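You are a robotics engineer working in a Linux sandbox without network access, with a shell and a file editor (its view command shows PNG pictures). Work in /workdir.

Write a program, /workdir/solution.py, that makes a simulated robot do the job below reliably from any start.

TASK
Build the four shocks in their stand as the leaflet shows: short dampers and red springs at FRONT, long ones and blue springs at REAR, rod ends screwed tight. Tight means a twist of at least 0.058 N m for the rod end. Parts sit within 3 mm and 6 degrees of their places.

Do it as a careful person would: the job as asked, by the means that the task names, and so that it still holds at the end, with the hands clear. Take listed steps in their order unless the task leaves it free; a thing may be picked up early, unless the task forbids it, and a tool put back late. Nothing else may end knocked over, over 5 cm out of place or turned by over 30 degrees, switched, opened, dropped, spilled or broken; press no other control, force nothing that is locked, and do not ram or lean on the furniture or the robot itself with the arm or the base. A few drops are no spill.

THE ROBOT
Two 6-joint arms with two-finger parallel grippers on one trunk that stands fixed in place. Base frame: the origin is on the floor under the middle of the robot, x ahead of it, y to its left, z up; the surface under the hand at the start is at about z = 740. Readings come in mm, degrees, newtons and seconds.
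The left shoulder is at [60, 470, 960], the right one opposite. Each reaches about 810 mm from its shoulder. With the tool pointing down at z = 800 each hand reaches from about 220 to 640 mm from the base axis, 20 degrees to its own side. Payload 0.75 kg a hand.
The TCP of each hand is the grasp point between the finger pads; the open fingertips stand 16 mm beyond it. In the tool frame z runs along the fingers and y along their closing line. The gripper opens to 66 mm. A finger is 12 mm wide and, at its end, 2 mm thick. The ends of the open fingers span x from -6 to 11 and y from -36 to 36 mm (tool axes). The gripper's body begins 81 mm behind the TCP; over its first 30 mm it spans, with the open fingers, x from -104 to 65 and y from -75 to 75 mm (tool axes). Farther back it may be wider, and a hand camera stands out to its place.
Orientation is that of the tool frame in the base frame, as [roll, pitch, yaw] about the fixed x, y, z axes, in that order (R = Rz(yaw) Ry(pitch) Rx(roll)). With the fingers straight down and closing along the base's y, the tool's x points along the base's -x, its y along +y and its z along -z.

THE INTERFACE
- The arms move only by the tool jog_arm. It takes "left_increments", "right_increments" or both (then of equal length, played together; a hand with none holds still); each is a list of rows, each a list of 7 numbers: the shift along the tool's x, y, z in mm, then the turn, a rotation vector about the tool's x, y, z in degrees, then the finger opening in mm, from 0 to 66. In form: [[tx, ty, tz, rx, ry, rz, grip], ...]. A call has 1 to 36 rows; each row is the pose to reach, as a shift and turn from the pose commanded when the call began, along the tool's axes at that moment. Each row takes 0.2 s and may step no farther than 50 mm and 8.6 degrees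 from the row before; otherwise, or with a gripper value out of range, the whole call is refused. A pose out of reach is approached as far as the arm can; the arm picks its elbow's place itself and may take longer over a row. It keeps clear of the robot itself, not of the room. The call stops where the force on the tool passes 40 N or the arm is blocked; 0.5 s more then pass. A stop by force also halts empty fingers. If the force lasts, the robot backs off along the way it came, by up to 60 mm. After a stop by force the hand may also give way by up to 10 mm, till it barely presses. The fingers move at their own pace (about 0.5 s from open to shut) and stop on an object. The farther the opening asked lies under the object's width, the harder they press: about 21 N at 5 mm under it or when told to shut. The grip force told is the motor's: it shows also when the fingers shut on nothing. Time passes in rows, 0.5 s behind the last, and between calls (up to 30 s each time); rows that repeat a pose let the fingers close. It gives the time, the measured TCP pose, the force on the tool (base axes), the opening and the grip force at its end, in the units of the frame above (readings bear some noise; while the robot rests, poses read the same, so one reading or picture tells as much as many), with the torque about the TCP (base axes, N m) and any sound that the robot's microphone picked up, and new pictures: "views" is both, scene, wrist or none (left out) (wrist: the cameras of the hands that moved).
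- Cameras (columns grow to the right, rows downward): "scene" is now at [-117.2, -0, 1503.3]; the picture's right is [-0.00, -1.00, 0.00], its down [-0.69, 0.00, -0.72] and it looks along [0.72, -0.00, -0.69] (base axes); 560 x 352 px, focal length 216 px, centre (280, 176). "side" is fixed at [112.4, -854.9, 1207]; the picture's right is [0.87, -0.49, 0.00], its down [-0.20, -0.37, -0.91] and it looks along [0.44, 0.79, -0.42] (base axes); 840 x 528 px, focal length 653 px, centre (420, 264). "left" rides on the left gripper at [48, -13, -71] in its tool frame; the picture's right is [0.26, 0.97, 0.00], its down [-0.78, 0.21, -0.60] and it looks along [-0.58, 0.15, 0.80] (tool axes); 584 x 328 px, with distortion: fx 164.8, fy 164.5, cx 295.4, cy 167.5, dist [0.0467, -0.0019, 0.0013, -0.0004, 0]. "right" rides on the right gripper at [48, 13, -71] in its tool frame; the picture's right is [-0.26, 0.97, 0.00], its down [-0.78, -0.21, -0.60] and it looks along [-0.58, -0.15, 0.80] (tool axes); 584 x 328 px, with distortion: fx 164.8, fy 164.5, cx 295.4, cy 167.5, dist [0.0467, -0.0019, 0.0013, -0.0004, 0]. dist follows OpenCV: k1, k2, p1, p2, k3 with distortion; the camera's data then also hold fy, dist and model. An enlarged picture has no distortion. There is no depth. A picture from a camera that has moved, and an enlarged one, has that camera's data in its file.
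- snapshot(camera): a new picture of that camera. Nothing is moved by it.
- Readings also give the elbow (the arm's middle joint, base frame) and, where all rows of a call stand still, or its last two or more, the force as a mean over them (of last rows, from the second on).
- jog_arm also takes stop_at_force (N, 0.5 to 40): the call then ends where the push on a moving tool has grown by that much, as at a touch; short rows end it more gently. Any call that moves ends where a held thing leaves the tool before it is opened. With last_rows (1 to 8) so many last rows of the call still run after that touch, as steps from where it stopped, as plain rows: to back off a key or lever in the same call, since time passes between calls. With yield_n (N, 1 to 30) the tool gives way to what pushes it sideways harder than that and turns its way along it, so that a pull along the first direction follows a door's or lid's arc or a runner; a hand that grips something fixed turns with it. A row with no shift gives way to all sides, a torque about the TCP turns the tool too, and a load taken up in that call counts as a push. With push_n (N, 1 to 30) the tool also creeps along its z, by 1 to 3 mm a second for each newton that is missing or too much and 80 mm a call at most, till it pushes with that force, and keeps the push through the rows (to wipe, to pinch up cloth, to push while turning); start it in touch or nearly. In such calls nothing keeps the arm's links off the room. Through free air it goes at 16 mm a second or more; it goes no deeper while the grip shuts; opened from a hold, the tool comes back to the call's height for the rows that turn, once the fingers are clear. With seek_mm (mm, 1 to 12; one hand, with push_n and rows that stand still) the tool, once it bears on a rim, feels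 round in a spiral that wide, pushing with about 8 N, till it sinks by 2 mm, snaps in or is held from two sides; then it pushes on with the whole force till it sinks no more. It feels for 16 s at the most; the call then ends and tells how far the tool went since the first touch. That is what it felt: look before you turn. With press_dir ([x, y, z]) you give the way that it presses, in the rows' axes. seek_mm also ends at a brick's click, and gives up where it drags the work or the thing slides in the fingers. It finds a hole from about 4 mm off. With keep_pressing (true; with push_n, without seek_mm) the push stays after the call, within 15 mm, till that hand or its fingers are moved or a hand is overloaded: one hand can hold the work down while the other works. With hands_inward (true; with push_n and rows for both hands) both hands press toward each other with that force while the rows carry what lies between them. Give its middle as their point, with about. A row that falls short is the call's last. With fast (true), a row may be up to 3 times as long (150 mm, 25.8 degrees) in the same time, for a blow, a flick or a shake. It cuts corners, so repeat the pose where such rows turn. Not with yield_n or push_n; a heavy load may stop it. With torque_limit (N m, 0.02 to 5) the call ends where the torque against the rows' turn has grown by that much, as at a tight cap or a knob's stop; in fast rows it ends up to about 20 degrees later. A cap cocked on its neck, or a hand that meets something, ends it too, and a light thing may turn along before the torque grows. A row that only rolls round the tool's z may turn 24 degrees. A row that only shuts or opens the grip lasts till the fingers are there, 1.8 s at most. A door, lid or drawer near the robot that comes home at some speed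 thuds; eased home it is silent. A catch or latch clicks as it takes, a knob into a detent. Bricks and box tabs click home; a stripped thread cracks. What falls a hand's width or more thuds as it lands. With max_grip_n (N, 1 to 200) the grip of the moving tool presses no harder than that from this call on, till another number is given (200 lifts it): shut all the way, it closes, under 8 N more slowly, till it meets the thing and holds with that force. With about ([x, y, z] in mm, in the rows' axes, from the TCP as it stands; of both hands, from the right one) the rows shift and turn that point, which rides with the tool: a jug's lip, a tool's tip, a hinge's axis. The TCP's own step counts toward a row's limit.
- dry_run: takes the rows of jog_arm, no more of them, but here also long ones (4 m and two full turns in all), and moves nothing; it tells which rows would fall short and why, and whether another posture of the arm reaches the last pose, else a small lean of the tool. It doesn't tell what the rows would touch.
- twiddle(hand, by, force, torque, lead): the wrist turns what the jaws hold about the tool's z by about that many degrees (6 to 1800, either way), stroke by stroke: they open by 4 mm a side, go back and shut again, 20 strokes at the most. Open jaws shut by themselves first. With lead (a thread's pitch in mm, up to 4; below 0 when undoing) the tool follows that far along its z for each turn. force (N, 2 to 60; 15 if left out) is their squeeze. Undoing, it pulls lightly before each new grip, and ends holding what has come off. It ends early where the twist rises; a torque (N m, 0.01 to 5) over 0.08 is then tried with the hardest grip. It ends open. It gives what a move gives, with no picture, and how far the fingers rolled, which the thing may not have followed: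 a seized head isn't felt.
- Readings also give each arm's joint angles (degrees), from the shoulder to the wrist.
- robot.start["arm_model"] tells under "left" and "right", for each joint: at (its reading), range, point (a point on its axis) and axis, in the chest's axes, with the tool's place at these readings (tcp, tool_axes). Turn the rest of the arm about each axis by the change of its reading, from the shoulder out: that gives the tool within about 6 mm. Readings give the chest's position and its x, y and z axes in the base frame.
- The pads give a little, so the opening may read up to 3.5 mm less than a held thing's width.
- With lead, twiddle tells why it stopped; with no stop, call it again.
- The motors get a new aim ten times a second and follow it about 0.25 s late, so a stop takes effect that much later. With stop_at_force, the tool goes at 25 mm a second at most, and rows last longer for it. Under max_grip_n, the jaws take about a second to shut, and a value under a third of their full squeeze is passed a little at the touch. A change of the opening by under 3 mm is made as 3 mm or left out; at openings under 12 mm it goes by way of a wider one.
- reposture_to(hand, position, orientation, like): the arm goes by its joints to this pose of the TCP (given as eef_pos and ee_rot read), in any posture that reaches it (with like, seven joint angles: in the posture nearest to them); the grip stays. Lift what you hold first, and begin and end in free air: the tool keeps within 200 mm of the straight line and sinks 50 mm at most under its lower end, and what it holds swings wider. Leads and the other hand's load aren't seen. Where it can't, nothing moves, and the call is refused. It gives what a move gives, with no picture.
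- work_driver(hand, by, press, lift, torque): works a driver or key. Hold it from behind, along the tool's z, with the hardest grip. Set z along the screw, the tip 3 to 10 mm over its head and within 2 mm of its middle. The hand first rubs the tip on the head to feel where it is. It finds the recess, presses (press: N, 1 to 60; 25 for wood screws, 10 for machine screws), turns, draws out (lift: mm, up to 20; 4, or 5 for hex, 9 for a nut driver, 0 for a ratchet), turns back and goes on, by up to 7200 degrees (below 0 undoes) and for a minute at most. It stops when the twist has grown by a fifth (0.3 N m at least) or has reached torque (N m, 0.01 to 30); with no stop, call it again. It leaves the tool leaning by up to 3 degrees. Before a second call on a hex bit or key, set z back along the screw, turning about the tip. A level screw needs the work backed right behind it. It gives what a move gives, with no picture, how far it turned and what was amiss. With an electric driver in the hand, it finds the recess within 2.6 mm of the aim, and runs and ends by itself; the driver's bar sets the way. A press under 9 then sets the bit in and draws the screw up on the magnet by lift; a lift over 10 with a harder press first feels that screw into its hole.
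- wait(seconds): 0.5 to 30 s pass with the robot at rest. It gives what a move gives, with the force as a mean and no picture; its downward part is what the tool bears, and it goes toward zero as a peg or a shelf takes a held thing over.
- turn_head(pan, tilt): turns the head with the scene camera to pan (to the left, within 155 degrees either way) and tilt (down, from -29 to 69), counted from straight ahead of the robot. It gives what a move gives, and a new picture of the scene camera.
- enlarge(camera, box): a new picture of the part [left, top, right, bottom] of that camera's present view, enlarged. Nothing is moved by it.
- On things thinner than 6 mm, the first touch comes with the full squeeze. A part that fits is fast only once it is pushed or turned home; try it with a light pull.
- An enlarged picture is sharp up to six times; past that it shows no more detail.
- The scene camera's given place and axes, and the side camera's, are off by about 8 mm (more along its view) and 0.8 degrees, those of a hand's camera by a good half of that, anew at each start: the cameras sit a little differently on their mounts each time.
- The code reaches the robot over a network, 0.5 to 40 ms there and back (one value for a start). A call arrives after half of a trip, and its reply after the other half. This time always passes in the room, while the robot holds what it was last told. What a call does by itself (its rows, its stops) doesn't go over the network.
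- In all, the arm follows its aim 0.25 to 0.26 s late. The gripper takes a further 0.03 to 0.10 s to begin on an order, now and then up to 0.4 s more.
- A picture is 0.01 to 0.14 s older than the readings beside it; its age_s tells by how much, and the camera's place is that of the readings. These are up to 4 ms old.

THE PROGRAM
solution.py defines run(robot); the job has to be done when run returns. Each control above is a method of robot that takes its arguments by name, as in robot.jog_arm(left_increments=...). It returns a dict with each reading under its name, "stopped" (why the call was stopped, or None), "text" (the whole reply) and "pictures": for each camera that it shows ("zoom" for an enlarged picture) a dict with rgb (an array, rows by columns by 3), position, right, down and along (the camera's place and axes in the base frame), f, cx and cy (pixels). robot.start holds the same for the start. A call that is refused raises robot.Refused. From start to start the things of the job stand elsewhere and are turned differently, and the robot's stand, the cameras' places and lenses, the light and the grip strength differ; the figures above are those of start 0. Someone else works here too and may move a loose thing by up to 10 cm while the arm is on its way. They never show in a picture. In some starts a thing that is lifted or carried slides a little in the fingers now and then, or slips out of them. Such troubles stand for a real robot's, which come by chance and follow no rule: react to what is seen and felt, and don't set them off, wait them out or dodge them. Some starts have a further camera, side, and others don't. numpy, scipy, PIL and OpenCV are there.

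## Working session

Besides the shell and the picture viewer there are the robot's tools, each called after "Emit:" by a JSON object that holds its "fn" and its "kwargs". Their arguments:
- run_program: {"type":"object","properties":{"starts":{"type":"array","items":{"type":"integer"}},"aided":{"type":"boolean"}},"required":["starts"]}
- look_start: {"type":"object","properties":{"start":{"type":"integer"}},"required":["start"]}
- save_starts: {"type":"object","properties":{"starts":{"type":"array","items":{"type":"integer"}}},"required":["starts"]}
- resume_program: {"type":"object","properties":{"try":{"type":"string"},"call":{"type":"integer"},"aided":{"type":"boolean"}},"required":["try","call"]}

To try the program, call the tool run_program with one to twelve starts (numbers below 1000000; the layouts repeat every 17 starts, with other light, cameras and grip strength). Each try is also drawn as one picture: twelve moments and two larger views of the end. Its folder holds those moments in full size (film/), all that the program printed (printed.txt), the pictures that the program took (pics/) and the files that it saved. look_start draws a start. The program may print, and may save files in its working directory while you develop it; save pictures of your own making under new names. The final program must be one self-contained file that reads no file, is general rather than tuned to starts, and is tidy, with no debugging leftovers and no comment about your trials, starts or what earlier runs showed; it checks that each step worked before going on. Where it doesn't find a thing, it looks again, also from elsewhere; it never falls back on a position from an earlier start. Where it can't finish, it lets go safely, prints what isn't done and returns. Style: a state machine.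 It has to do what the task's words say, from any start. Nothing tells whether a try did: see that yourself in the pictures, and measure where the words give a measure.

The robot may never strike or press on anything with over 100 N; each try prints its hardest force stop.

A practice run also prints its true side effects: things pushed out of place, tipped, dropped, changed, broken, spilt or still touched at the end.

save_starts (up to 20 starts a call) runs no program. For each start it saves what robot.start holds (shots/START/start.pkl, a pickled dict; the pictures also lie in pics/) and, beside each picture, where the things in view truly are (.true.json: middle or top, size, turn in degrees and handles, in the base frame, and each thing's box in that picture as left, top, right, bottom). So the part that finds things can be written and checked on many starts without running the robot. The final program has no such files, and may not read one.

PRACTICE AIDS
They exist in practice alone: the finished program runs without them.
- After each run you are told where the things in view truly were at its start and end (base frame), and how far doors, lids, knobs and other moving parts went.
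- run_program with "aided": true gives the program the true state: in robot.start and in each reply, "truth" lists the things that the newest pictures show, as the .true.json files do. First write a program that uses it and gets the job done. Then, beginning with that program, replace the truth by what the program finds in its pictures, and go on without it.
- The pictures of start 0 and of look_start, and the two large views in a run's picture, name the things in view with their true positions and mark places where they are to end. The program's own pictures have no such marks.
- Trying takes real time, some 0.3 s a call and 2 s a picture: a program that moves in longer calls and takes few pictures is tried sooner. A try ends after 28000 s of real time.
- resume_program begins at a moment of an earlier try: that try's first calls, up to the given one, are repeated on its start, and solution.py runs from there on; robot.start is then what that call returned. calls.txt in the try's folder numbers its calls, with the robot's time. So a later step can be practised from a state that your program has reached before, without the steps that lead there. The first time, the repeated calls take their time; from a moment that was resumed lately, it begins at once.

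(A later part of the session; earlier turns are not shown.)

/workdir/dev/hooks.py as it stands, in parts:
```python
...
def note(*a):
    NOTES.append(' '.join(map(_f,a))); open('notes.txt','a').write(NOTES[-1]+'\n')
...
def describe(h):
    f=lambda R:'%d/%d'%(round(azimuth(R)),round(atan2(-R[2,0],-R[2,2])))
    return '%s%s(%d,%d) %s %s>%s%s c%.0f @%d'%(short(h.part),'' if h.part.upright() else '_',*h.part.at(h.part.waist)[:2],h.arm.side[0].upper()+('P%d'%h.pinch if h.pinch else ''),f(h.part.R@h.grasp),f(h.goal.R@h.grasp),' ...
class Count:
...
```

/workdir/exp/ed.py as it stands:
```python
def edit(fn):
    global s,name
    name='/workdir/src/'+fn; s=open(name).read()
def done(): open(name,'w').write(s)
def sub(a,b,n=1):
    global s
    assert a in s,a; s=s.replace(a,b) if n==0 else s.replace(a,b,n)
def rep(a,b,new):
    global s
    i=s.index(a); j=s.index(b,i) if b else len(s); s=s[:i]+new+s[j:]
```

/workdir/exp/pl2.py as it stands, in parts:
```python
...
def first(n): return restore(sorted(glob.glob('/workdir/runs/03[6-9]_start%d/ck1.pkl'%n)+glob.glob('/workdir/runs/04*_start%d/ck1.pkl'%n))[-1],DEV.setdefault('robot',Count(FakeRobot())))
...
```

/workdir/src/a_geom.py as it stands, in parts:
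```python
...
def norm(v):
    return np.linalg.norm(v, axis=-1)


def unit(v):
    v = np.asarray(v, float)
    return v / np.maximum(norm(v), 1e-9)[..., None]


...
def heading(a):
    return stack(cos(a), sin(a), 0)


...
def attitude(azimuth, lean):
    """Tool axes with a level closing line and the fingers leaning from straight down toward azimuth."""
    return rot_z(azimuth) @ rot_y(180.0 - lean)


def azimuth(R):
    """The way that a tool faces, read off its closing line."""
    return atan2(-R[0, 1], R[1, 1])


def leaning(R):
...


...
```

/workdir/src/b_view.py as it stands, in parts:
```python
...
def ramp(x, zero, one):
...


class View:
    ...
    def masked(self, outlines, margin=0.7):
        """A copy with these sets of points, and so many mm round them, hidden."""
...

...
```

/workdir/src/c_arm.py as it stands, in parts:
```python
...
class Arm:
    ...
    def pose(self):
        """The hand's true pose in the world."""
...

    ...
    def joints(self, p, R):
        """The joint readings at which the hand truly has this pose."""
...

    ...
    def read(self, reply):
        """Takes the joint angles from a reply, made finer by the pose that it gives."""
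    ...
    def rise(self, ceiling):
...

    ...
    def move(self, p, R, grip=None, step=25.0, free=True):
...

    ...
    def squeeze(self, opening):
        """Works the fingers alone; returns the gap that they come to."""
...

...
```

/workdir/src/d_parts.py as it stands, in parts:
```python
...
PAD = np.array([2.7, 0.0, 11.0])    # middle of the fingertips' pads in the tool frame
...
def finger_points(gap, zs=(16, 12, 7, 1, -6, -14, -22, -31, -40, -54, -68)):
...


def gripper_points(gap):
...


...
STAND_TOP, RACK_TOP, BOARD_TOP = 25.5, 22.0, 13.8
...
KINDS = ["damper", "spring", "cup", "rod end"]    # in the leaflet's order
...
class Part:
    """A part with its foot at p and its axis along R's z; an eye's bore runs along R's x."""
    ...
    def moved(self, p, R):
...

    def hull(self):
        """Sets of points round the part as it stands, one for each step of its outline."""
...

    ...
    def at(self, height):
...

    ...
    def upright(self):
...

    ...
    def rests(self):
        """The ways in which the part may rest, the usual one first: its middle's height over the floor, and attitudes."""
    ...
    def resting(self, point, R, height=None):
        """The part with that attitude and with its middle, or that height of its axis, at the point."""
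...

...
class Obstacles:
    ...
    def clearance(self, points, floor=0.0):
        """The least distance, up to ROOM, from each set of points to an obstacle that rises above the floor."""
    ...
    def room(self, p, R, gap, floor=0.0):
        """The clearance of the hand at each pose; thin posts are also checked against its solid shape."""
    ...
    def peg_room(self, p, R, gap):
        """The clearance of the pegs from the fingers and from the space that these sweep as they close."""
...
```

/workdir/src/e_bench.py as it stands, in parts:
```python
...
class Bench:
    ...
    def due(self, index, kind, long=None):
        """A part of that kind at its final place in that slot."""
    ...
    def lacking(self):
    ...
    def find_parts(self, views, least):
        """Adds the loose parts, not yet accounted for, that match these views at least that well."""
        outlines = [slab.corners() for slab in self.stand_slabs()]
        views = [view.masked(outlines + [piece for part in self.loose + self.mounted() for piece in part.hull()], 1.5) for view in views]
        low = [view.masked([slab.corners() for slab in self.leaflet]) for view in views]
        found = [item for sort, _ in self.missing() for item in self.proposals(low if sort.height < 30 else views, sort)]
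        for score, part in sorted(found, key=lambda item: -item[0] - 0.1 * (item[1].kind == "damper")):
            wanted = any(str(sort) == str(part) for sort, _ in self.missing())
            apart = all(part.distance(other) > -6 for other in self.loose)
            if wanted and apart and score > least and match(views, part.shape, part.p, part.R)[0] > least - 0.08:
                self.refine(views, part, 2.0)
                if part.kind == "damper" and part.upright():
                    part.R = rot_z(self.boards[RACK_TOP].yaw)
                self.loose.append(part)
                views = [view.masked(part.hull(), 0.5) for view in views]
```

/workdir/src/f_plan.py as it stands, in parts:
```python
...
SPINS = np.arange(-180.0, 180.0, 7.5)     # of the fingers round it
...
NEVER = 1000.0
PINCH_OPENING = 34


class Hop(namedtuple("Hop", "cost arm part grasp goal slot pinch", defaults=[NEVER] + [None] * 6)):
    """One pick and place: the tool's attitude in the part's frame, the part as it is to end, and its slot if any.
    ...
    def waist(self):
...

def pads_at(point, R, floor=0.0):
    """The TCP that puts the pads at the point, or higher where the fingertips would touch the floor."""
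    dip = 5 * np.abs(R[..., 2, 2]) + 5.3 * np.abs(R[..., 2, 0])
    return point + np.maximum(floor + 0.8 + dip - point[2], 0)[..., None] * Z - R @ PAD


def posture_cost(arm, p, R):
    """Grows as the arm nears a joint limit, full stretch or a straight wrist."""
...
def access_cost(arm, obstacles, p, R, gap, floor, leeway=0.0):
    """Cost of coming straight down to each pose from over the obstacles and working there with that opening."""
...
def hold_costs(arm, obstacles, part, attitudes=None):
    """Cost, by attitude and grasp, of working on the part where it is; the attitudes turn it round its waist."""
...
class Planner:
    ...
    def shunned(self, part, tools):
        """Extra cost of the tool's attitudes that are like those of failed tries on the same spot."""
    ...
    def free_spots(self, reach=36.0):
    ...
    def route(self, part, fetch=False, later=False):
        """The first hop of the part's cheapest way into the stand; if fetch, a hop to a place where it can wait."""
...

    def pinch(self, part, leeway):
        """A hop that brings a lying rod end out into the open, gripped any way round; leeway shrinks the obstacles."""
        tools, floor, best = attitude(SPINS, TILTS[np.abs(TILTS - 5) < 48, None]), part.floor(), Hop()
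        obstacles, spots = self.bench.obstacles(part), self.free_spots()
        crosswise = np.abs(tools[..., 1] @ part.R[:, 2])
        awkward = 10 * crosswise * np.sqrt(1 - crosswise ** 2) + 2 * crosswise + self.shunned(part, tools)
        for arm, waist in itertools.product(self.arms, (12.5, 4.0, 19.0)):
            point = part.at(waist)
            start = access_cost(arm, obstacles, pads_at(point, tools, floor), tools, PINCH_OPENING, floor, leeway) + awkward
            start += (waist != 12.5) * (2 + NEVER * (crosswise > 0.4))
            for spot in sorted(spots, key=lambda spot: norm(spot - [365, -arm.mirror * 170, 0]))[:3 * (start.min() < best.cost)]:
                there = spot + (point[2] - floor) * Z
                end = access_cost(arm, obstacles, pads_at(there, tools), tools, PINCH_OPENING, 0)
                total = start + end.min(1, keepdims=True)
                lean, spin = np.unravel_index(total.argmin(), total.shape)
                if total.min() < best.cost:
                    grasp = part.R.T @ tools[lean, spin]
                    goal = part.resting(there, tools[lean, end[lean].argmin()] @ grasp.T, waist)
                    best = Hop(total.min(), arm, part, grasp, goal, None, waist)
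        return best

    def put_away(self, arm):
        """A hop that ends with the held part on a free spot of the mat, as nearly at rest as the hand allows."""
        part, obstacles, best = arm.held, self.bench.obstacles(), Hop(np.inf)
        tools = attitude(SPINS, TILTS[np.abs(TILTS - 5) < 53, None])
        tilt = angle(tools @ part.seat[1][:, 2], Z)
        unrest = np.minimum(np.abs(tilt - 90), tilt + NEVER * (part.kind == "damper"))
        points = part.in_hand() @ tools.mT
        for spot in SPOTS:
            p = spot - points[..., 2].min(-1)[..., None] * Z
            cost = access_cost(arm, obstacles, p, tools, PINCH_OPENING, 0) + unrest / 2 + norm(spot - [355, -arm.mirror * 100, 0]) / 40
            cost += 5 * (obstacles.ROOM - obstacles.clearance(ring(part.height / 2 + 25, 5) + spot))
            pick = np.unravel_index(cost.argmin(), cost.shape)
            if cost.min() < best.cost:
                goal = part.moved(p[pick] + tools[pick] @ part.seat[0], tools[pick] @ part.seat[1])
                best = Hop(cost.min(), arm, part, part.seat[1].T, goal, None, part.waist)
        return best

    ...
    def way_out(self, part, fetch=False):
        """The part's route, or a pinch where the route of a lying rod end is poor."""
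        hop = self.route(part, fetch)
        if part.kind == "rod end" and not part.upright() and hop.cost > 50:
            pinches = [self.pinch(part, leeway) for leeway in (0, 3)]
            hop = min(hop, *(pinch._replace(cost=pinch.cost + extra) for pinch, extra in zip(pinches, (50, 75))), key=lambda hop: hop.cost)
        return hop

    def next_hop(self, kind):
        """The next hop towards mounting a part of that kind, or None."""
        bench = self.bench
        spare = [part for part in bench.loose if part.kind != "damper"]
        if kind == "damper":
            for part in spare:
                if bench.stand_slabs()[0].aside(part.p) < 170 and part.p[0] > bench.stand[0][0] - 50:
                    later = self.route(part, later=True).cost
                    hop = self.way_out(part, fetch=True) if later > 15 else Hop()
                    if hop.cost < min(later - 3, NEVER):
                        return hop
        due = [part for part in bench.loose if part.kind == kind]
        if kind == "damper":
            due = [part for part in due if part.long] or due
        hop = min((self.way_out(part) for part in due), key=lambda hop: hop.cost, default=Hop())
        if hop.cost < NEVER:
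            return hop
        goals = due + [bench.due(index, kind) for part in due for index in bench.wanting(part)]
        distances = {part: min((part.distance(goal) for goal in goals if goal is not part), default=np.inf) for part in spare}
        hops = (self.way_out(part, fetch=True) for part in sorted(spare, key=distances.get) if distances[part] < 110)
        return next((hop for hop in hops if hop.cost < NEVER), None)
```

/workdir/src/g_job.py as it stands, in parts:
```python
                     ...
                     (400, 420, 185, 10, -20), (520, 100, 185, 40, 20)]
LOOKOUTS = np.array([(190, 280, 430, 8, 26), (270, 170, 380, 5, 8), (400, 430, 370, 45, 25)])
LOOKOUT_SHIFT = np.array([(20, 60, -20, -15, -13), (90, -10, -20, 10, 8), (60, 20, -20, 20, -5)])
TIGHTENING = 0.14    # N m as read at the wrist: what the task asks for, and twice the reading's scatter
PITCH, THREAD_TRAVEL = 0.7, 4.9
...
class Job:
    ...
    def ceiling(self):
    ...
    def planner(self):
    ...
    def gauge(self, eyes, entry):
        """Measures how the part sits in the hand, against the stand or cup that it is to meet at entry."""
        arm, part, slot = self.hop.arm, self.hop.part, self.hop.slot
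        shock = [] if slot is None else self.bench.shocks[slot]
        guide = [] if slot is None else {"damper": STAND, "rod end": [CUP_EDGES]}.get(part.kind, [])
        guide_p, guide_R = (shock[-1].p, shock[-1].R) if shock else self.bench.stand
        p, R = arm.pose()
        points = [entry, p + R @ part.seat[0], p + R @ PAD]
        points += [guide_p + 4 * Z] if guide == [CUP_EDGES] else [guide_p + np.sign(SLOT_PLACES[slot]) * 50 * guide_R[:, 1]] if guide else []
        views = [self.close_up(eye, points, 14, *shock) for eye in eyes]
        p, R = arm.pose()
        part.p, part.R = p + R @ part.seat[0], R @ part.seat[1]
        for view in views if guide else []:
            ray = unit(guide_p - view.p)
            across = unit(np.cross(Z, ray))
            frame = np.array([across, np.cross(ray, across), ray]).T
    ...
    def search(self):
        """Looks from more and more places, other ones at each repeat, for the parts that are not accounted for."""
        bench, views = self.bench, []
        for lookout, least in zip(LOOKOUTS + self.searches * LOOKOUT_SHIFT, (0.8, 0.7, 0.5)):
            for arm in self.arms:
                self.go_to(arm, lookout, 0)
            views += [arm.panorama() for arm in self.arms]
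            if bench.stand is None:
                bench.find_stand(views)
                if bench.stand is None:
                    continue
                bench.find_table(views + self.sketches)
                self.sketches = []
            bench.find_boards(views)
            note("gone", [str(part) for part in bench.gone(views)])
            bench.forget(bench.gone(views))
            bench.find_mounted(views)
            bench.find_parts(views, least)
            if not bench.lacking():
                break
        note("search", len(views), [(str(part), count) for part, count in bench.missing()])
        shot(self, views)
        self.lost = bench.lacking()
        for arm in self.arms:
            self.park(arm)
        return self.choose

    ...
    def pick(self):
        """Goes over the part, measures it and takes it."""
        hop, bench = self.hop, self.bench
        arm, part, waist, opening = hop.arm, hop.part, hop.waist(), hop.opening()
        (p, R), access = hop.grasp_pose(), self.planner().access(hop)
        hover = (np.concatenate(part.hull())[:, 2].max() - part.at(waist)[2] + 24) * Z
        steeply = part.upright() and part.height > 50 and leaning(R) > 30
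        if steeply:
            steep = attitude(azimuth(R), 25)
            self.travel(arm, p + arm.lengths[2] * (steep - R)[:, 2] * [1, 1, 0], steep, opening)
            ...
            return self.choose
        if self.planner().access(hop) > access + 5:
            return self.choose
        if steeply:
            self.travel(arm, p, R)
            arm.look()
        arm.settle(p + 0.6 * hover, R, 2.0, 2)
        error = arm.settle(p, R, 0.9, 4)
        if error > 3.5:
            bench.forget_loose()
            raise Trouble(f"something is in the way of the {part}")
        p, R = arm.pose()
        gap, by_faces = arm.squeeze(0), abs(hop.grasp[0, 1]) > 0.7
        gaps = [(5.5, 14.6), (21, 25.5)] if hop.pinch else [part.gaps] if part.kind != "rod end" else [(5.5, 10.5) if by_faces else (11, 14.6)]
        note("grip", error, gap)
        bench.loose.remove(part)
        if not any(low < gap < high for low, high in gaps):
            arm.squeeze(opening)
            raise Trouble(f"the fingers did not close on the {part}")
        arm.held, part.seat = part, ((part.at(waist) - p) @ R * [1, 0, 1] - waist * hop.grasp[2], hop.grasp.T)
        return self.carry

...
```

```bash
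cd /workdir; cat src/d_sight.py; cat exp/lib.py; cat exp/pl2.py; cat exp/ms2.py; cat exp/ed.py; cat nt.sh
```

```text
# ---------------------------------------------------------------- fitting shapes to pictures

def evidence(view, shape, point):
    """Where the picture has the shape's colour; a spring's coils are closed into one patch."""
    colour = view.colour(shape.colour)
    if shape.solid:
        return colour
    reach = 7.0 * view.scale(point)
    key = shape.colour, round(np.log(reach) * 4)
    if key not in view.maps:
        pad = int(reach) + 2
        away = cv2.distanceTransform(np.pad(colour < 0.5, pad, constant_values=True).astype(np.uint8), cv2.DIST_L2, 5)
        depth = cv2.distanceTransform((away < reach).astype(np.uint8), cv2.DIST_L2, 5)[pad:-pad, pad:-pad]
        view.maps[key] = cv2.GaussianBlur(ramp(depth - reach, -1.0, 1.0).astype(np.float32), (0, 0), 1.0)
    return view.maps[key]


def outline(view, shape, p, R, spacing=0.8):
    """Points of the shape (in its own frame) that make its outline in the view, and the outward normals."""
    hulls, from_below = [], shape.creased and (view.p - p) @ R[:, 2] < 7
    for points in shape.pieces[::-1 if from_below else 1] + shape.covers:
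        uv = view.project(points @ R.T + p)
        order = cv2.convexHull(uv.astype(np.float32), returnPoints=False)[:, 0]
        along = np.roll(uv[order], -1, 0) - uv[order]
        hulls.append((points[order], uv[order], unit(along[:, ::-1] * [1, -1]), norm(along)))
    found, scale = [], view.scale(p)
    for k, (points, uv, normals, lengths) in enumerate(hulls[:len(shape.pieces)]):
        ends = np.cumsum(lengths)
        at = np.arange(0, ends[-1], max(spacing * scale, ends[-1] / 150))
        edge = np.searchsorted(ends, at, "right")
        share = ((ends[edge] - at) / lengths[edge])[:, None]
        spots = share * points[edge] + (1 - share) * np.roll(points, -1, 0)[edge]
        beyond = view.project(spots @ R.T + p) + 0.3 * scale * normals[edge]
        free = np.ones(len(at), bool)
        for _, corners, outward, _ in hulls[:k] + ([] if shape.creased else hulls[k + 1:]):
            free &= (beyond @ outward.T - dot(corners, outward)).max(1) > 0
        found.append((spots[free], normals[edge][free]))
    return [np.concatenate(column) for column in zip(*found)]


def match(views, shape, p, R, shifts=np.zeros((1, 3))):
    """For each shift of the pose: how far the shape's colour, or any contrast, ends at its outline (1 at best)."""
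    hits, count, whole = 0.0, 0.0, 5
    for view in views:
        if not view.inside(view.project(p), -60 * view.scale(p)):
            continue
        points, normals = outline(view, shape, p, R, spacing=1.6)
        step = ((1.2 if shape.colour else 0.5) * view.scale(p) + 1.0) * normals
        uv = view.project(points @ R.T + p + shifts[:, None])
        seen = view.inside(uv + step) * (1 - sample(view.blocked, uv + step)) * (1 - sample(view.blocked, uv - step))
        if shape.colour:
            inner, outer = (sample(evidence(view, shape, p), uv + side) for side in (-step, step))
            edge = inner * (1 - (0.4 if shape.creased else 0.8) * outer)
        else:
            across, along = (norm(np.log((sample(view.smooth(), uv + side) + 8) / (sample(view.smooth(), uv - side) + 8)))
                             for side in (step, step[:, ::-1] * [-1, 1]))
            edge = ramp(across - 1.5 * along, 0.01, 0.12)
        hits = hits + (seen * edge).sum(1)
        count, whole = count + seen.sum(1), max(whole, len(points))
    return np.zeros(len(shifts)) + hits / np.maximum(count, views[0].demand * whole * min(len(views), 2))


def spread(radius, step, axes=(X, Y)):
    """Shifts that fill a disc."""
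    ticks = step * np.arange(-int(radius / step), int(radius / step) + 1)
    shifts = np.stack(np.meshgrid(ticks, ticks), -1).reshape(-1, 2)
    return shifts[norm(shifts) <= radius] @ np.array(axes)


def search(views, shape, poses, shifts):
    """The best of these poses under the best of these shifts, as (score, p, R)."""
    best = (-1.0, None, None)
    for p, R in poses:
        scores = match(views, shape, p, R, shifts)
        if scores.max() > best[0]:
            best = scores.max(), p + shifts[scores.argmax()], R
    return best


def edges(view, shape, p, R, reach):
    """The outline's points in view, their normals, and where along these the picture has the shape's edge."""
    points, normals = outline(view, shape, p, R)
    scale = view.scale(p)
    uv = view.project(points @ R.T + p)
    side = int(max(0.35 * scale, 2))
    span = int(max(reach * scale, 2))
    band = uv[:, None] + normals[:, None] * np.arange(-span - side, span + side + 1)[:, None]
    near = slice(span, span + 2 * side + 1)
    seen = view.inside(band[:, near]).all(1) & (sample(view.blocked, band[:, near]).max(1) < 0.5)
    points, normals, uv, band = points[seen], normals[seen], uv[seen], band[seen]
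    if not seen.any():
        return points, normals, np.zeros(0), np.zeros(0)
    colour = sample(evidence(view, shape, p), band) if shape.colour else np.ones(band.shape[:2])
    values = np.sqrt(sample(view.rgb, band) / view.mat[1]) if shape.solid else colour[..., None]
    slope = norm(ndimage.gaussian_filter1d(values, max(1.0, 0.08 * scale), axis=1, order=1, mode="nearest"))
    usable = view.inside(band, 2) * (1 - sample(view.blocked, band))
    strength = (slope * usable)[:, side:-side] * colour[:, :-2 * side] * (1 - (0.4 if shape.creased else 0.9) * colour[:, 2 * side:])
    strength *= 1 - 0.4 * np.linspace(-1, 1, 2 * span + 1) ** 2
    peak, rows = strength[:, 1:-1].argmax(1) + 1, np.arange(len(points))
    before, top, after = (slope[rows, peak + side + k] for k in (-1, 0, 1))
    fine = np.clip(0.5 * (before - after) / np.minimum(before - 2 * top + after, -1e-6), -1, 1)
    quality = np.minimum(strength[rows, peak] / 0.012, 1) ** 2
    return points, normals, dot(uv, normals) + peak - span + fine, quality


def fit(views, shapes, p, R, doubt, pivot=None, frame=np.eye(3), start=None, reaches=(2.5, 1.5, 0.8, 0.5)):
    """Refines a pose by the shapes' edges in the views; returns it and the share of the outline that fits.

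    doubt holds the standard errors of the given pose: shifts along the frame's axes and turns round the pivot.
    """
    pivot, doubt = p if pivot is None else pivot, np.array(doubt, float)

    def posed(x):
        turn = rot(frame @ x[3:])
        return pivot + turn @ (p - pivot) + frame @ x[:3], turn @ R

    x, share = np.zeros(6), 0.0
    if start is not None:
        x[3:] = rotvec(start[1] @ R.T) @ frame
        x[:3] = (start[0] - posed(x)[0]) @ frame
    for reach in reaches:
        found = [(view, shape, *edges(view, shape, *posed(x), reach)) for view in views for shape in shapes]
        quality = np.concatenate([item[-1] for item in found])
        if len(quality) < 10:
            return *posed(x), 0.0

        def misfit(x):
            now_p, now_R = posed(x)
            return np.concatenate([(seen - dot(view.project(points @ now_R.T + now_p), normals)) / view.scale(p)
                                   for view, _, points, normals, seen, _ in found])

        noise = np.concatenate([np.full(len(points), shape.roughness + 0.5 / view.scale(p)) for view, shape, points, *_ in found])
        for step in range(4):
            error = misfit(x)
            slope = np.array([error - misfit(x + 0.01 * e) for e in np.eye(6)]).T / 0.01
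            weight = quality / (2 * noise) ** 2 / (1 + (error / np.maximum(reach * 0.6 ** step, 1.5 * noise)) ** 2) ** 2
            x = x + np.linalg.solve(slope.T @ (slope * weight[:, None]) + np.diag(doubt ** -2),
                                    slope.T @ (weight * error) - x / doubt ** 2)
        share = ((np.abs(misfit(x)) < 0.15 + 1.5 * noise) & (quality > 0.3)).mean()
    return *posed(x), share


def locate(views, shape, poses, shifts, doubt, pivot, yaws=(0.0,)):
    """Searches round each pose and fits the likeliest finds, turning them round that height of their axis.

    Returns the best as (p, R, match, share of the outline that fits).
    """
    finds = sorted((search(views, shape, [pose], shifts) for pose in poses), key=lambda find: -find[0])[:5]
    fits = [fit(views, [shape], p, R @ rot_z(yaw), doubt, p + pivot * R[:, 2]) for _, p, R in finds for yaw in yaws]
    return max(((p, R, match(views, shape, p, R)[0], share) for p, R, share in fits), key=lambda find: find[2] + 2 * find[3])

import glob,json,sys,pickle,os
import numpy as np
from PIL import Image
np.set_printoptions(precision=2,suppress=True,linewidth=200)
exec(''.join(open(f).read() for f in sorted(glob.glob('/workdir/src/*.py'))))
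exec(open('/workdir/dev/hooks.py').read().replace("open('notes.txt','a').write(NOTES[-1]+'\\n')",'print(NOTES[-1])').replace('precision=1','precision=2'))
def loadpic(f):
    p=json.load(open(f[:-4]+'.json')); p['rgb']=np.array(Image.open(f).convert('RGB')); return p
def save(ims,fn='/workdir/v/a.png',cols=2):
    ims=[np.clip(i if i.ndim==3 else np.dstack([i]*3),0,255).astype(np.uint8) for i in ims]
    h=max(i.shape[0] for i in ims); w=max(i.shape[1] for i in ims); M=np.zeros((h*((len(ims)+cols-1)//cols),w*cols,3),np.uint8)
    for k,i in enumerate(ims): M[k//cols*h:k//cols*h+i.shape[0],k%cols*w:k%cols*w+i.shape[1]]=i
    Image.fromarray(M).save(fn)
def undump(d):
    if d['rgb'].ndim==1: d=dict(d,rgb=cv2.imdecode(d['rgb'],1),blocked=cv2.imdecode(d['blocked'],0))
    v=View.__new__(View); v.__dict__.update(d); v.rgb=v.rgb.astype(np.float32); v.maps={}
    v.blocked=d['blocked'].astype(np.float32) if 'blocked' in d else 0*v.rgb[...,0]
    if 'demand' not in d: v.demand=0.62 if v.rgb.shape[1]>600 else 0.25
    if 'mat' not in d: v.mat=np.array([125,152,122.])
    return v
def label(im,t):
    im=np.clip(im,0,255).astype(np.uint8).copy(); cv2.putText(im,t,(3,14),0,0.45,(255,255,0),1); return im
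def rectify(v,foot,axis,w,z0,z1,s=12,gain=1.0):
    side=unit(np.cross(foot+axis*(z0+z1)/2-v.p,axis)); us=np.arange(-w,w,1/s); zs=np.arange(z1,z0,-1/s)
    I=np.clip(255*(np.clip(sample(v.rgb,v.project(foot+us[None,:,None]*side+zs[:,None,None]*axis)),0,255)/255)**gain,0,255).astype(np.uint8).copy()
    for z in range(int(z0)+1,int(z1)):
        r=int((z1-z)*s); cv2.line(I,(0,r),(16 if z%5==0 else 7,r),(255,255,0))
        if z%5==0: cv2.putText(I,str(z),(18,r+4),0,.4,(255,255,0)); I[r,45::6]=(255,0,0)
    for u in range(-int(w),int(w)):
        c=int((u+w)*s); cv2.line(I,(c,0),(c,16 if u%5==0 else 7),(255,255,0))
        if u%5==0: I[::6,c]=(255,0,0)
    return I
def topview(v,c,hx,hy,z,s=4,step=10):
    xs=np.arange(c[0]+hx,c[0]-hx,-1/s); ys=np.arange(c[1]+hy,c[1]-hy,-1/s)
    I=np.clip(sample(v.rgb,v.project(stack(xs[:,None],ys[None],z))),0,255).astype(np.uint8).copy()
    for x in range(int(c[0]-hx)//step*step+step,int(c[0]+hx),step): r=int((c[0]+hx-x)*s); I[r,30::5]=(255,255,0); cv2.putText(I,str(x),(0,r+4),0,.35,(255,255,0))
    for y in range(int(c[1]-hy)//step*step+step,int(c[1]+hy),step): r=int((c[1]+hy-y)*s); I[14::5,r]=(255,255,0); cv2.putText(I,str(y),(r-10,10),0,.3,(255,255,0))
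    return I
def overlay(v,shape,p,R,t='',flip=True):
    I=np.clip(v.rgb+v.blocked[...,None]*[0,0,50],0,255).astype(np.uint8).copy(); pts,n=outline(v,shape,p,R)
    for u in v.project(pts@R.T+p): cv2.circle(I,tuple(np.clip(u*16,-1e6,1e6).astype(int).tolist()),10,(255,0,255),-1,cv2.LINE_AA,4)
    return label(I[::-1,::-1] if flip else I,t)
def show(run,sel=None,cols=4,sc=0.7,fn='/workdir/v/a.png',gain=1.0):
    PICS=pickle.load(open(glob.glob('/workdir/runs/%s*/log.pkl'%run)[0],'rb'))[0]; ims=[]
    for i,(k,(d,pts,*_)) in enumerate(PICS.items()):
        if sel is not None and not any(s==i or isinstance(s,str) and s.replace('_',' ') in k+' ' for s in sel): continue
        v=undump(d); I=np.clip(255*(v.rgb/255)**gain+v.blocked[...,None]*[0,0,30],0,255).astype(np.uint8).copy()
        if pts is not None:
            for u in v.project(pts): cv2.circle(I,tuple(np.clip(u*16,-1e6,1e6).astype(int).tolist()),12,(255,0,255),-1,cv2.LINE_AA,4)
        ims.append(label(cv2.resize(I[::-1,::-1] if I.shape[1]==584 else I,None,fx=sc,fy=sc,interpolation=cv2.INTER_AREA),k))
    save(ims,fn,cols)
class FakeRobot:
    def __init__(s,n=0): s.start=pickle.load(open('/workdir/shots/%d/start.pkl'%n,'rb')); s.Refused=Exception
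def table(c,tilts,lo=-90,hi=90):
    m=(SPINS>=lo)&(SPINS<=hi); print('   ',' '.join('%3d'%x for x in SPINS[m]))
    for t,r in zip(tilts,c): print('%3d'%t,' '.join('  .' if x>=NEVER else '%3d'%x for x in r[m]))
def pano(n,ks=(0,)):
    o=pickle.load(open(sorted(glob.glob('/workdir/runs/*_start%d/pano.pkl'%n))[-1],'rb')); return [undump(o[s,k]) for k in ks for s in('left','right')],o['cal']
def cmap(v):
    C=dict(black=(255,0,255),white=(255,255,255),red=(255,0,0),blue=(0,80,255),wood=(200,150,0),mat=(0,70,0))
    return sum(v.colour(k)[...,None]*np.array(c) for k,c in C.items())
def things(n): return json.load(open('/workdir/shots/%d/pics/000_scene.true.json'%(n%17)))['things']
def compare(B,n):
    out=[]; left=list(B.loose)
    for t in things(n):
        c=np.array(t['centre'])-[0,0,740]; nm=t['name'].replace('spring cup','cup'); cand=[p for p in left if str(p)==nm]
        p=min(cand,key=lambda p:norm(p.at(p.height/2)-c),default=None)
        if p is None or norm(p.at(p.height/2)-c)>15: out.append('MISSING %s %s'%(nm,c)); continue
        left.remove(p); tilt=angle(p.R[:,2],Z); e=p.at(p.height/2)-c
        if abs(e[2])>2.5 or abs(tilt-t['tilt'])>6.5 or norm(e)>9: out.append('%s %s err %s tilt %.0f/%d'%(nm,c,e.round(),tilt,t['tilt']))
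        elif nm=='rod end' and tilt<10 and abs(wrap(atan2(p.R[1,0],p.R[0,0])-t['yaw']-90,180))>12: out.append('yaw %s %.0f'%(c,wrap(atan2(p.R[1,0],p.R[0,0])-t['yaw']-90,180)))
    return out+['EXTRA %s %s'%(p,p.p.round()) for p in left]
def wides(n):
    o=pickle.load(open(sorted(glob.glob('/workdir/runs/*_start%d/pano.pkl'%n))[-1],'rb')); return [undump(o[s,k,'w']) for k in (0,1,2) for s in('left','right')]
def load(run,h):
    r=Count(FakeRobot()); DEV['robot']=r; j=restore(glob.glob('/workdir/runs/%s*/ck%d.pkl'%(run,h))[0],r); DEV['job']=j; return j
def pics(run,name):
    P=pickle.load(open(glob.glob('/workdir/runs/%s*/log.pkl'%run)[0],'rb'))[0]
    return [(undump(v[0]),*v[2]) for k,v in P.items() if name.replace('_',' ') in k+' ']
exec(open('/workdir/exp/lib.py').read())
import time
def first(n): return restore(sorted(glob.glob('/workdir/runs/03[6-9]_start%d/ck1.pkl'%n)+glob.glob('/workdir/runs/04*_start%d/ck1.pkl'%n))[-1],DEV.setdefault('robot',Count(FakeRobot())))
def simulate(j,every=False):
    B=j.bench; out=[]; worst=0
    for k in range(45):
        left=[len(s) for s in B.shocks]
        if min(left)==4: break
        kind=KINDS[min(left)]; h=j.planner().next_hop(kind)
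        if h is None: out.append('STUCK %s'%[(str(p),p.p.round()) for p in B.loose if p.kind==kind]); break
        if every or h.cost>=15: out.append(describe(h).rsplit(' @')[0])
        P=h.part; P.p,P.R=h.goal.p,h.goal.R
        if h.pinch:
            mid=P.at(P.middle); R=rot_z(atan2(P.R[1,2],P.R[0,2]))@rot_y(95); q=P.resting(np.r_[mid[:2],5.1],R); P.p,P.R=q.p,q.R
        if h.slot is not None and h.slot in B.wanting(P): B.loose.remove(P); B.shocks[h.slot].append(P)
    return k,out
if __name__=='__main__':
  for n in map(int,sys.argv[1:]):
    j=first(n); t=time.time(); c=compare(j.bench,n); k,out=simulate(j,os.environ.get('ALL'))
    print(n,j.bench.stand[0][:2].round(),k,'%.0fs'%(time.time()-t),' | '.join(out),c or '')
exec(open('/workdir/exp/lib.py').read())
for run in ('037_start11','037_start9'):
    B=load(run,1).bench; V=[v[0] for v in pics(run,'h0_pano')]; B.loose=[]
    for k,least in ((2,.8),(4,.7),(6,.5)):
        B.find_boards(V[:k]); g=B.gone(V[:k]); B.forget(g); B.find_parts(V[:k],least); print(run,k,[(short(p),p.p.round()) for p in g],[(str(p),c) for p,c in B.missing()])
def edit(fn):
    global s,name
    name='/workdir/src/'+fn; s=open(name).read()
def done(): open(name,'w').write(s)
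def sub(a,b,n=1):
    global s
    assert a in s,a; s=s.replace(a,b) if n==0 else s.replace(a,b,n)
def rep(a,b,new):
    global s
    i=s.index(a); j=s.index(b,i) if b else len(s); s=s[:i]+new+s[j:]
#!/bin/sh
# nt.sh RUN from to
awk -v a=${2:-0} -v b=${3:-999} '/^HOP (turn )?[0-9]/{h=($2=="turn")?$3:$2} h>=a&&h<=b' runs/$1/notes.txt | grep -v "^gone \[\]\|guide\|^carried\|^watch\|^calib" | sed 's/^  parts.*//' | cut -c1-${W:-130} | awk '/^HOP/{printf "\n"} NF{printf "%s; ",$0} END{print ""}' | sed 's/-0\.0\([,)]\)/0\1/g; s/\([(,]\)0\.0\([,)]\)/\10\2/g'
```

```bash
cd /workdir; cp -r src keep/src050; cat > /tmp/e1.py <<'EOF'
exec(open('/workdir/exp/ed.py').read())
edit('e_bench.py')
sub('''        """Adds the loose parts, not yet accounted for, that match these views at least that well."""
''','''        """Adds the loose parts, not yet accounted for, that match these views at least that well; returns whether there were any."""
        before = len(self.loose)
''')
sub('''                views = [view.masked(part.hull(), 0.5) for view in views]
''','''                views = [view.masked(part.hull(), 0.5) for view in views]
        return len(self.loose) > before
''')
done()
edit('g_job.py')
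sub('''LOOKOUTS = np.array([(190, 280, 430, 8, 26), (270, 170, 380, 5, 8), (400, 430, 370, 45, 25)])
LOOKOUT_SHIFT = np.array([(20, 60, -20, -15, -13), (90, -10, -20, 10, 8), (60, 20, -20, 20, -5)])
''','''LOOKOUTS = np.array([(190, 280, 430, 8, 26), (270, 170, 380, 5, 8), (400, 430, 370, 45, 25), (300, 250, 380, 0, -20),
                     (440, 150, 330, 15, 22)])
LOOKOUT_SHIFT = np.array([(20, 60, -20, -15, -13), (90, -10, -20, 10, 8), (60, 20, -20, 20, -5), (30, -50, -10, 10, 0),
                          (40, 60, -10, -10, 0)])
''')
sub('(0.8, 0.7, 0.5)):','(0.8, 0.7, 0.55, 0.55, 0.48)):')
sub('''            bench.find_parts(views, least)
''','''            while bench.lacking() and bench.find_parts(views, least):
                pass
''')
sub('''        p, R = arm.pose()
        gap, by_faces''','''        return self.push if isinstance(hop, Nudge) else self.grip

    def push(self):
        """Pushes the part out into the open; the search then finds how it has come to lie."""
        arm, way, (p, R) = self.hop.arm, self.hop.way(), self.hop.grasp_pose()
        self.bench.loose.remove(self.hop.part)
        arm.move(p + (NUDGE + 4) * way, R, step=4.0, free=False)
        arm.move(p + (NUDGE - 2) * way + 3 * Z, R, free=False)
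        arm.rise(self.ceiling())
        return self.survey

    def grip(self):
        """Shuts the fingers on the part and checks by their gap that they have it."""
        hop, bench = self.hop, self.bench
        arm, part, waist, (p, R) = hop.arm, hop.part, hop.waist(), hop.arm.pose()
        gap, by_faces''')
sub('''        note("grip", error, gap)
''','''        note("grip", gap)
''')
sub('''            arm.squeeze(opening)
            raise''','''            arm.squeeze(hop.opening())
            raise''')
sub('''        if error > 3.5:
''','''        note("reach", error)
        if error > 3.5:
''')
sub('''"""Goes over the part, measures it and takes it."""''','''"""Goes over the part, measures it and comes down to it."""''')
done()
edit('f_plan.py')
sub('''PINCH_OPENING = 34
''','''PINCH_OPENING = 34
NUDGE, NUDGE_OPENING = 30.0, 7
''')
sub('''def pads_at(point''','''class Nudge(Hop):
    """A push along the floor towards the goal, with the fingers nearly shut."""

    def opening(self):
        return NUDGE_OPENING

    def way(self):
        return unit((self.goal.p - self.part.p) * [1, 1, 0])

    def grasp_pose(self):
        R = self.part.R @ self.grasp
        return behind(self.part, self.way(), R), R


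def behind(part, way, R):
    """The TCP that puts the fingertips just off the floor and just behind the part, for a push that way."""
    body, floor = np.concatenate(part.hull()), part.floor()
    p = pads_at(np.r_[part.at(part.height / 2)[:2], floor], R, floor + 1.5)
    fingers = np.concatenate(finger_points(NUDGE_OPENING)) @ R.mT + p[..., None, :]
    return p - ((fingers @ way).max(-1, initial=-np.inf, where=fingers[..., 2] < floor + 75) - (body @ way).min() + 4)[..., None] * way


def pads_at(point''')
sub('''    def pinch(self, part, leeway):
        """A hop that brings a lying rod end out into the open, gripped any way round; leeway shrinks the obstacles."""''','''    def pinch(self, part):
        """A hop that brings a lying rod end out into the open, gripped any way round."""''')
sub("tools, PINCH_OPENING, floor, leeway) + awkward","tools, PINCH_OPENING, floor) + awkward")
sub('''    def put_away(self, arm):''','''    def hardship(self, part, obstacles):
        """How hard it is to get at the part where it lies."""
        far = min(norm((part.p - arm.shoulder)[:2]) for arm in self.arms)
        return min(40, *(hold_costs(arm, obstacles, part).min() for arm in self.arms)) + max(abs(far - 450) - 120, 0) / 3

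    def nudge(self, part):
        """A hop that pushes a low part to where it is easier to get at."""
        bench, floor, beads, best = self.bench, part.floor(), part.beads(), Hop()
        obstacles, tools = bench.obstacles(part), attitude(SPINS[::2], np.arange(-30.0, 61.0, 10.0)[:, None]).reshape(-1, 3, 3)
        before = self.hardship(part, obstacles)
        for way in heading(SPINS[::2]):
            goal = part.moved(part.p + NUDGE * way, part.R)
            goal.p[2] += min(bench.floor(goal.at(part.middle)) - floor, 0)
            track = beads[:, None, :3] + np.arange(8, NUDGE, 4)[:, None] * way
            pegs = norm((track[:, :, None] - obstacles.pegs)[..., :2]).min((1, 2), initial=np.inf) - obstacles.PEG
            if (np.minimum(obstacles.clearance(track, floor), pegs) < np.minimum(beads[:, 3], obstacles.ROOM) - 1.5).any():
                continue
            gain, start = before - self.hardship(goal, obstacles), behind(part, way, tools)
            for arm in self.arms * int(gain > 5):
                cost = np.max([access_cost(arm, obstacles, start + step * way, tools, NUDGE_OPENING, floor)
                               for step in np.linspace(0, NUDGE + 4, 5)], 0)
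                cost += 8 * np.abs(tools[..., 1] @ way) + self.shunned(part, tools) + 20 * ramp(gain, 40, 0)
                if cost.min() < best.cost:
                    best = Nudge(cost.min(), arm, part, part.R.T @ tools[cost.argmin()], goal)
        return best

    def put_away(self, arm):''')
rep('''        """The part's route, or a pinch where''','''    def next_hop''','''        """The part's route; where that is poor, a pinch of a lying rod end or a nudge of a low part."""
        hop = self.route(part, fetch)
        lying = not part.upright()
        for least, possible, other in ((50, lying and part.kind == "rod end", self.pinch), (60, lying or part.kind == "cup", self.nudge)):
            if possible and hop.cost > least:
                detour = other(part)
                hop = min(hop, detour._replace(cost=least + detour.cost * (1 if detour.cost >= NEVER or other == self.pinch else 0.2)), key=lambda hop: hop.cost)
        return hop

''')
done()
EOF
python3 /tmp/e1.py; sed -i "s/h.arm.side\[0\].upper()+('P%d'/h.arm.side[0].upper()+'N'*isinstance(h,Nudge)+('P%d'/" dev/hooks.py
cat > exp/n1.py <<'EOF'
exec(open('/workdir/exp/pl2.py').read().split("if __name__")[0])
j=first(6); B=j.bench
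P=[p for p in B.loose if p.kind=='rod end' and p.p[0]>690][0]
B.loose=[P]
print(P.p,P.R[:,2],P.floor(),[ (b.middle.round(),b.yaw,b.half) for b in B.boards.values()],[p.round() for p in B.boards[BOARD_TOP].pegs()])
pl=j.planner(); t=time.time()
print(pl.hardship(P,B.obstacles(P)))
h=pl.nudge(P); print(time.time()-t, h.cost, h.arm and describe(h))
h=pl.pinch(P); print(describe(h))
EOF
python3 exp/n1.py
```

```text
[ 692.74 -247.8    13.79] [-0.  0.  1.] 13.787510972980693 [(array([591., 312.,   0.]), 0.0, array([32.25, 98.5 ])), (array([ 706., -231.,    0.]), -38.290164947509766, array([23.77, 85.32]))] [array([ 667., -280.,   20.]), array([ 693., -248.,   20.]), array([ 719., -215.,   20.]), array([ 745., -182.,   20.])]
34.04928039625032
0.2947988510131836 29.46399131259147 e(692,-247) RN 0/50>0/50(684,-276) c29 @148
e(692,-247) RP12 15/35>-68/35(420,-139) c2 @148
```

```bash
cd /workdir; cat > /tmp/e1.py <<'EOF'
exec(open('/workdir/exp/ed.py').read())
edit('f_plan.py')
rep('''    return p - ((fingers @ way)''','''

def pads_at''','''    front = np.where(fingers[..., 2] < body[:, 2].max() + 3, fingers @ way, -np.inf).max(-1)
    return p - (front - (body @ way).min() + 4)[..., None] * way
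''')
rep('''        lying = not part.upright()
''','''        return hop

    def next_hop''','''        if hop.cost > 50 and part.kind == "rod end" and not part.upright():
            pinch = self.pinch(part)
            hop = pinch._replace(cost=50 + pinch.cost) if 50 + pinch.cost < hop.cost else hop
        if hop.cost > 60 and (part.kind == "cup" or not part.upright()):
            nudge = self.nudge(part)
            hop = nudge._replace(cost=60 + nudge.cost / 5) if nudge.arm and 60 + nudge.cost / 5 < hop.cost else hop
''')
done()
EOF
python3 /tmp/e1.py; sed -i "s/and p.p\[0\]>690\]/and p.p[0]>690 and not p.upright()]/" exp/n1.py; python3 exp/n1.py
```

```text
[ 713.45 -190.72   20.16] [-0.09 -0.99 -0.09] 13.835108202518036 [(array([591., 312.,   0.]), 0.0, array([32.25, 98.5 ])), (array([ 706., -231.,    0.]), -38.290164947509766, array([23.77, 85.32]))] [array([ 667., -280.,   20.]), array([ 693., -248.,   20.]), array([ 719., -215.,   20.]), array([ 745., -182.,   20.])]
86.83166322528473
0.2711336612701416 1000.0 None
e_(711,-209) RP12 -7/50>-98/50(349,-209)_ c19 @148
```

```bash
cd /workdir; cat >> exp/n1.py <<'EOF'
part=P; self=pl; bench=B; floor=part.floor(); beads=part.beads()
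obstacles, tools = bench.obstacles(part), attitude(SPINS[::2], np.arange(-30.0, 61.0, 10.0)[:, None]).reshape(-1, 3, 3)
before = self.hardship(part, obstacles)
for a in SPINS[::2]:
    way=heading(a); goal = part.moved(part.p + NUDGE * way, part.R)
    goal.p[2] += min(bench.floor(goal.at(part.middle)) - floor, 0)
    track = beads[:, None, :3] + np.arange(8, NUDGE, 4)[:, None] * way
    pegs = norm((track[:, :, None] - obstacles.pegs)[..., :2]).min((1, 2), initial=np.inf) - obstacles.PEG
    start=behind(part,way,tools); arm=j.arms[0]
    c=np.array([access_cost(arm, obstacles, start + step * way, tools, NUDGE_OPENING, floor) for step in np.linspace(0, NUDGE + 4, 5)])
    print(a,(np.minimum(obstacles.clearance(track, floor), pegs)-beads[:,3]).round(),round(before-self.hardship(goal,obstacles)),c.min(1).round(),c.max(0).min().round())
EOF
python3 exp/n1.py
```

```text
[ 713.45 -190.72   20.16] [-0.09 -0.99 -0.09] 13.835108202518036 [(array([591., 312.,   0.]), 0.0, array([32.25, 98.5 ])), (array([ 706., -231.,    0.]), -38.290164947509766, array([23.77, 85.32]))] [array([ 667., -280.,   20.]), array([ 693., -248.,   20.]), array([ 719., -215.,   20.]), array([ 745., -182.,   20.])]
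86.83166322528473
0.25783634185791016 1000.0 None
e_(711,-209) RP12 -7/50>-98/50(349,-209)_ c19 @148
-180.0 [6. 6. 5. 5.] 9 [1000. 1000.    6.    3.    1.] 1000.0
-165.0 [6. 6. 5. 5.] 10 [1000. 1000.    6.    3.    1.] 1000.0
-150.0 [6. 6. 5. 5.] 10 [1000. 1000.    7.    5.    2.] 1000.0
-135.0 [6. 6. 3. 4.] 9 [1000. 1000. 1000.    5.    3.] 1000.0
-120.0 [6. 5. 2. 3.] 8 [1000. 1000.    7.    5.    3.] 1000.0
-105.0 [ 3.  2. -0.  1.] 6 [1000.    7.    4.    5.    3.] 1000.0
-90.0 [-2. -1. -2. -0.] 4 [4. 4. 5. 3. 3.] 7.0
-75.0 [-7. -5. -5. -2.] 1 [4. 4. 3. 3. 4.] 4.0
-60.0 [-3. -6. -7. -4.] -1 [2. 2. 2. 3. 3.] 3.0
-45.0 [ 3. -2. -7. -6.] -4 [1. 1. 2. 3. 3.] 3.0
-30.0 [ 6.  2. -5. -8.] -6 [   0.    1.    2.    5. 1000.] 1000.0
-15.0 [ 6.  5. -3. -8.] -8 [ 1.  1.  2. 10. 15.] 16.0
0.0 [ 6.  6. -0. -6.] -9 [ 1.  1.  2.  7. 12.] 16.0
15.0 [-0.  5.  2. -4.] -10 [1. 0. 1. 4. 7.] 7.0
30.0 [-0.  2.  3. -2.] -10 [1. 1. 1. 3. 5.] 5.0
45.0 [ 6.  5.  5. -0.] -9 [1. 1. 1. 2. 5.] 5.0
60.0 [6. 6. 5. 1.] -8 [1. 0. 2. 3. 4.] 4.0
75.0 [6. 6. 5. 3.] -6 [1. 1. 3. 3. 4.] 6.0
90.0 [6. 6. 5. 4.] -4 [1. 2. 6. 3. 4.] 10.0
105.0 [6. 6. 5. 5.] -2 [2. 2. 2. 4. 3.] 1000.0
120.0 [6. 6. 5. 5.] 1 [   4.    4.    3. 1000.    2.] 1000.0
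135.0 [6. 6. 5. 5.] 4 [ 5.  4.  7. 12.  3.] 1000.0
150.0 [6. 6. 5. 5.] 6 [1000.    6.    5.   10.    2.] 1000.0
165.0 [6. 6. 5. 5.] 8 [1000. 1000.    6.    6.    2.] 1000.0
```

```bash
cd /workdir; cat >> exp/n1.py <<'EOF'
print('leaflet',B.leaflet[0].middle,B.leaflet[0].yaw)
way=heading(-165.); start=behind(part,way,tools)
pc=posture_cost(arm,start,tools)
for k in np.flatnonzero(pc<NEVER):
    p,R=start[k:k+1],tools[k:k+1]
    if k%2==0: continue
    hand=gripper_points(7); heights = R[:, 2] @ hand.T + p[:, 2:] + np.where(hand[:, 2] > -10, 7, -1) - floor
    print(round(azimuth(R[0])),round(leaning(R[0])),(p[0]+R[0]@PAD).round(),pc[k].round(),max(posture_cost(arm,p+l*Z,R)[0] for l in (45,90,135)).round(),obstacles.room(p,R,7,floor).round(),heights.min().round(),obstacles.peg_room(p,R,7).round())
EOF
python3 exp/n1.py | tail -n +29
```

```text
leaflet [775.22 121.14   0.  ] 14.0
```

```bash
cd /workdir; sed -i 's/    if k%2==0: continue/    pass/' exp/n1.py; cat >> exp/n1.py <<'EOF'
for k in range(len(tools)):
    if abs(azimuth(tools[k])-15)<1: print(round(leaning(tools[k])),(start[k]+tools[k]@PAD).round(),arm.joints(start[k],tools[k]).round())
print(arm.shoulder,arm.calibration[12:15],arm.lengths)
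EOF
python3 exp/n1.py | tail -n +29
```

```text
leaflet [775.22 121.14   0.  ] 14.0
-30 [ 732. -198.   23.] [ 21.  91.  -0.   5. 121.   5.]
-20 [ 732. -198.   23.] [ 21.  90.  -0.   4. 112.   5.]
-10 [ 732. -198.   22.] [ 21.  89.  -0.   2. 103.   5.]
0 [ 733. -198.   21.] [21. 89. -0.  1. 93.  5.]
10 [ 733. -198.   22.] [22. 89. -0.  0. 83.  6.]
20 [ 737. -197.   23.] [22. 90. -0. -1. 72.  6.]
30 [ 738. -196.   23.] [22. 91. -0. -3. 61.  8.]
40 [ 738. -196.   23.] [23. 89.  8. -6. 45. 11.]
50 [ 752. -192.   23.] [ 23.  85.  22. -14.  26.  18.]
60 [ 779. -185.   23.] [ 23.  95.   7. -21.  21.  24.]
[  60.1 -469.9  960. ] [-5.19  1.83  1.24] [305.82 299.96 199.82]
```

```bash
cd /workdir; cat > /tmp/e1.py <<'EOF'
exec(open('/workdir/exp/ed.py').read())
edit('f_plan.py')
sub('def pinch(self, part):','def pinch(self, part, obstacles):')
sub('''        obstacles, spots = self.bench.obstacles(part), self.free_spots()
        crosswise = np.abs(tools[..., 1] @ part.R[:, 2])
''','''        spots, crosswise = self.free_spots(), np.abs(tools[..., 1] @ part.R[:, 2])
''')
sub('''        return min(40, *(hold_costs(arm, obstacles, part).min() for arm in self.arms)) + max(abs(far - 450) - 120, 0) / 3
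''','''        costs = [hold_costs(arm, obstacles, part).min() for arm in self.arms]
        costs += [self.pinch(part, obstacles).cost + 10] if part.kind == "rod end" else []
        return min(40, *costs) + max(abs(far - 450) - 120, 0) / 4
''')
sub('pinch = self.pinch(part)','pinch = self.pinch(part, self.bench.obstacles(part))')
done()
EOF
python3 /tmp/e1.py; cat > exp/n1.py <<'EOF'
exec(open('/workdir/exp/pl2.py').read().split("if __name__")[0])
j=first(6); B=j.bench
P=[p for p in B.loose if p.kind=='rod end' and p.p[0]>690 and not p.upright()][0]
B.loose=[P]
pl=j.planner(); t=time.time()
print(pl.hardship(P,B.obstacles(P)))
h=pl.nudge(P); print(time.time()-t, h.cost, h.arm and describe(h))
print(describe(pl.way_out(P)))
# a cup against the stand, a rod end against the stand
for kind,rest,off in (('cup',0,(36,10)),('cup',0,(-36,10)),('cup',4,(-36,10)),('cup',1,(-38,10)),('rod end',1,(-30,0)),('rod end',1,(31,0)),('spring',1,(-37,0)),('spring',1,(38,0)),('damper',1,(-38,0)),('damper',1,(38,0))):
    Q=Part(kind); hgt,att=Q.rests()[rest]; Q=Q.resting(B.stand[0]*[1,1,0]+[*off,hgt],att[6*(len(att)>1)]); B.loose=[Q]
    B.shocks=[[B.due(i,k) for k in KINDS[:KINDS.index(kind)]] for i in range(4)]
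    t=time.time(); h=j.planner().way_out(Q); print(kind,rest,off,h.arm and describe(h),'%.0fs'%(time.time()-t))
EOF
python3 exp/n1.py
```

```text
64.05122036301744
1.7356107234954834 1000.0 None
e_(711,-209) RP12 -7/50>-98/50(349,-209)_ c69 @148
cup 0 (36, 10) c(541,10) R 45/25>38/25#3 c1002 @148 4s
cup 0 (-36, 10) c(469,10) L 0/25>-60/25#0 c3 @148 0s
cup 4 (-36, 10) c_(469,10) R 0/50>-90/-40(355,-280)_ c21 @148 12s
cup 1 (-38, 10) c_(467,10) RN 15/30>15/30(467,40)_ c65 @148 14s
rod end 1 (-30, 0) e_(475,9) R -90/125>83/30#3 c1001 @148 12s
rod end 1 (31, 0) e_(536,9) R -90/125>83/30#3 c1001 @148 6s
spring 1 (-37, 0) s_(468,15) LN 0/20>0/20(468,-14)_ c65 @148 3s
spring 1 (38, 0) s_(543,15) L -90/115>-60/25#0 c1001 @148 3s
damper 1 (-38, 0) d_(467,3) L 95/-77>-45/20#0 c1001 @148 1s
damper 1 (38, 0) d_(543,3) L 95/-77>-45/20#0 c1001 @148 1s
```

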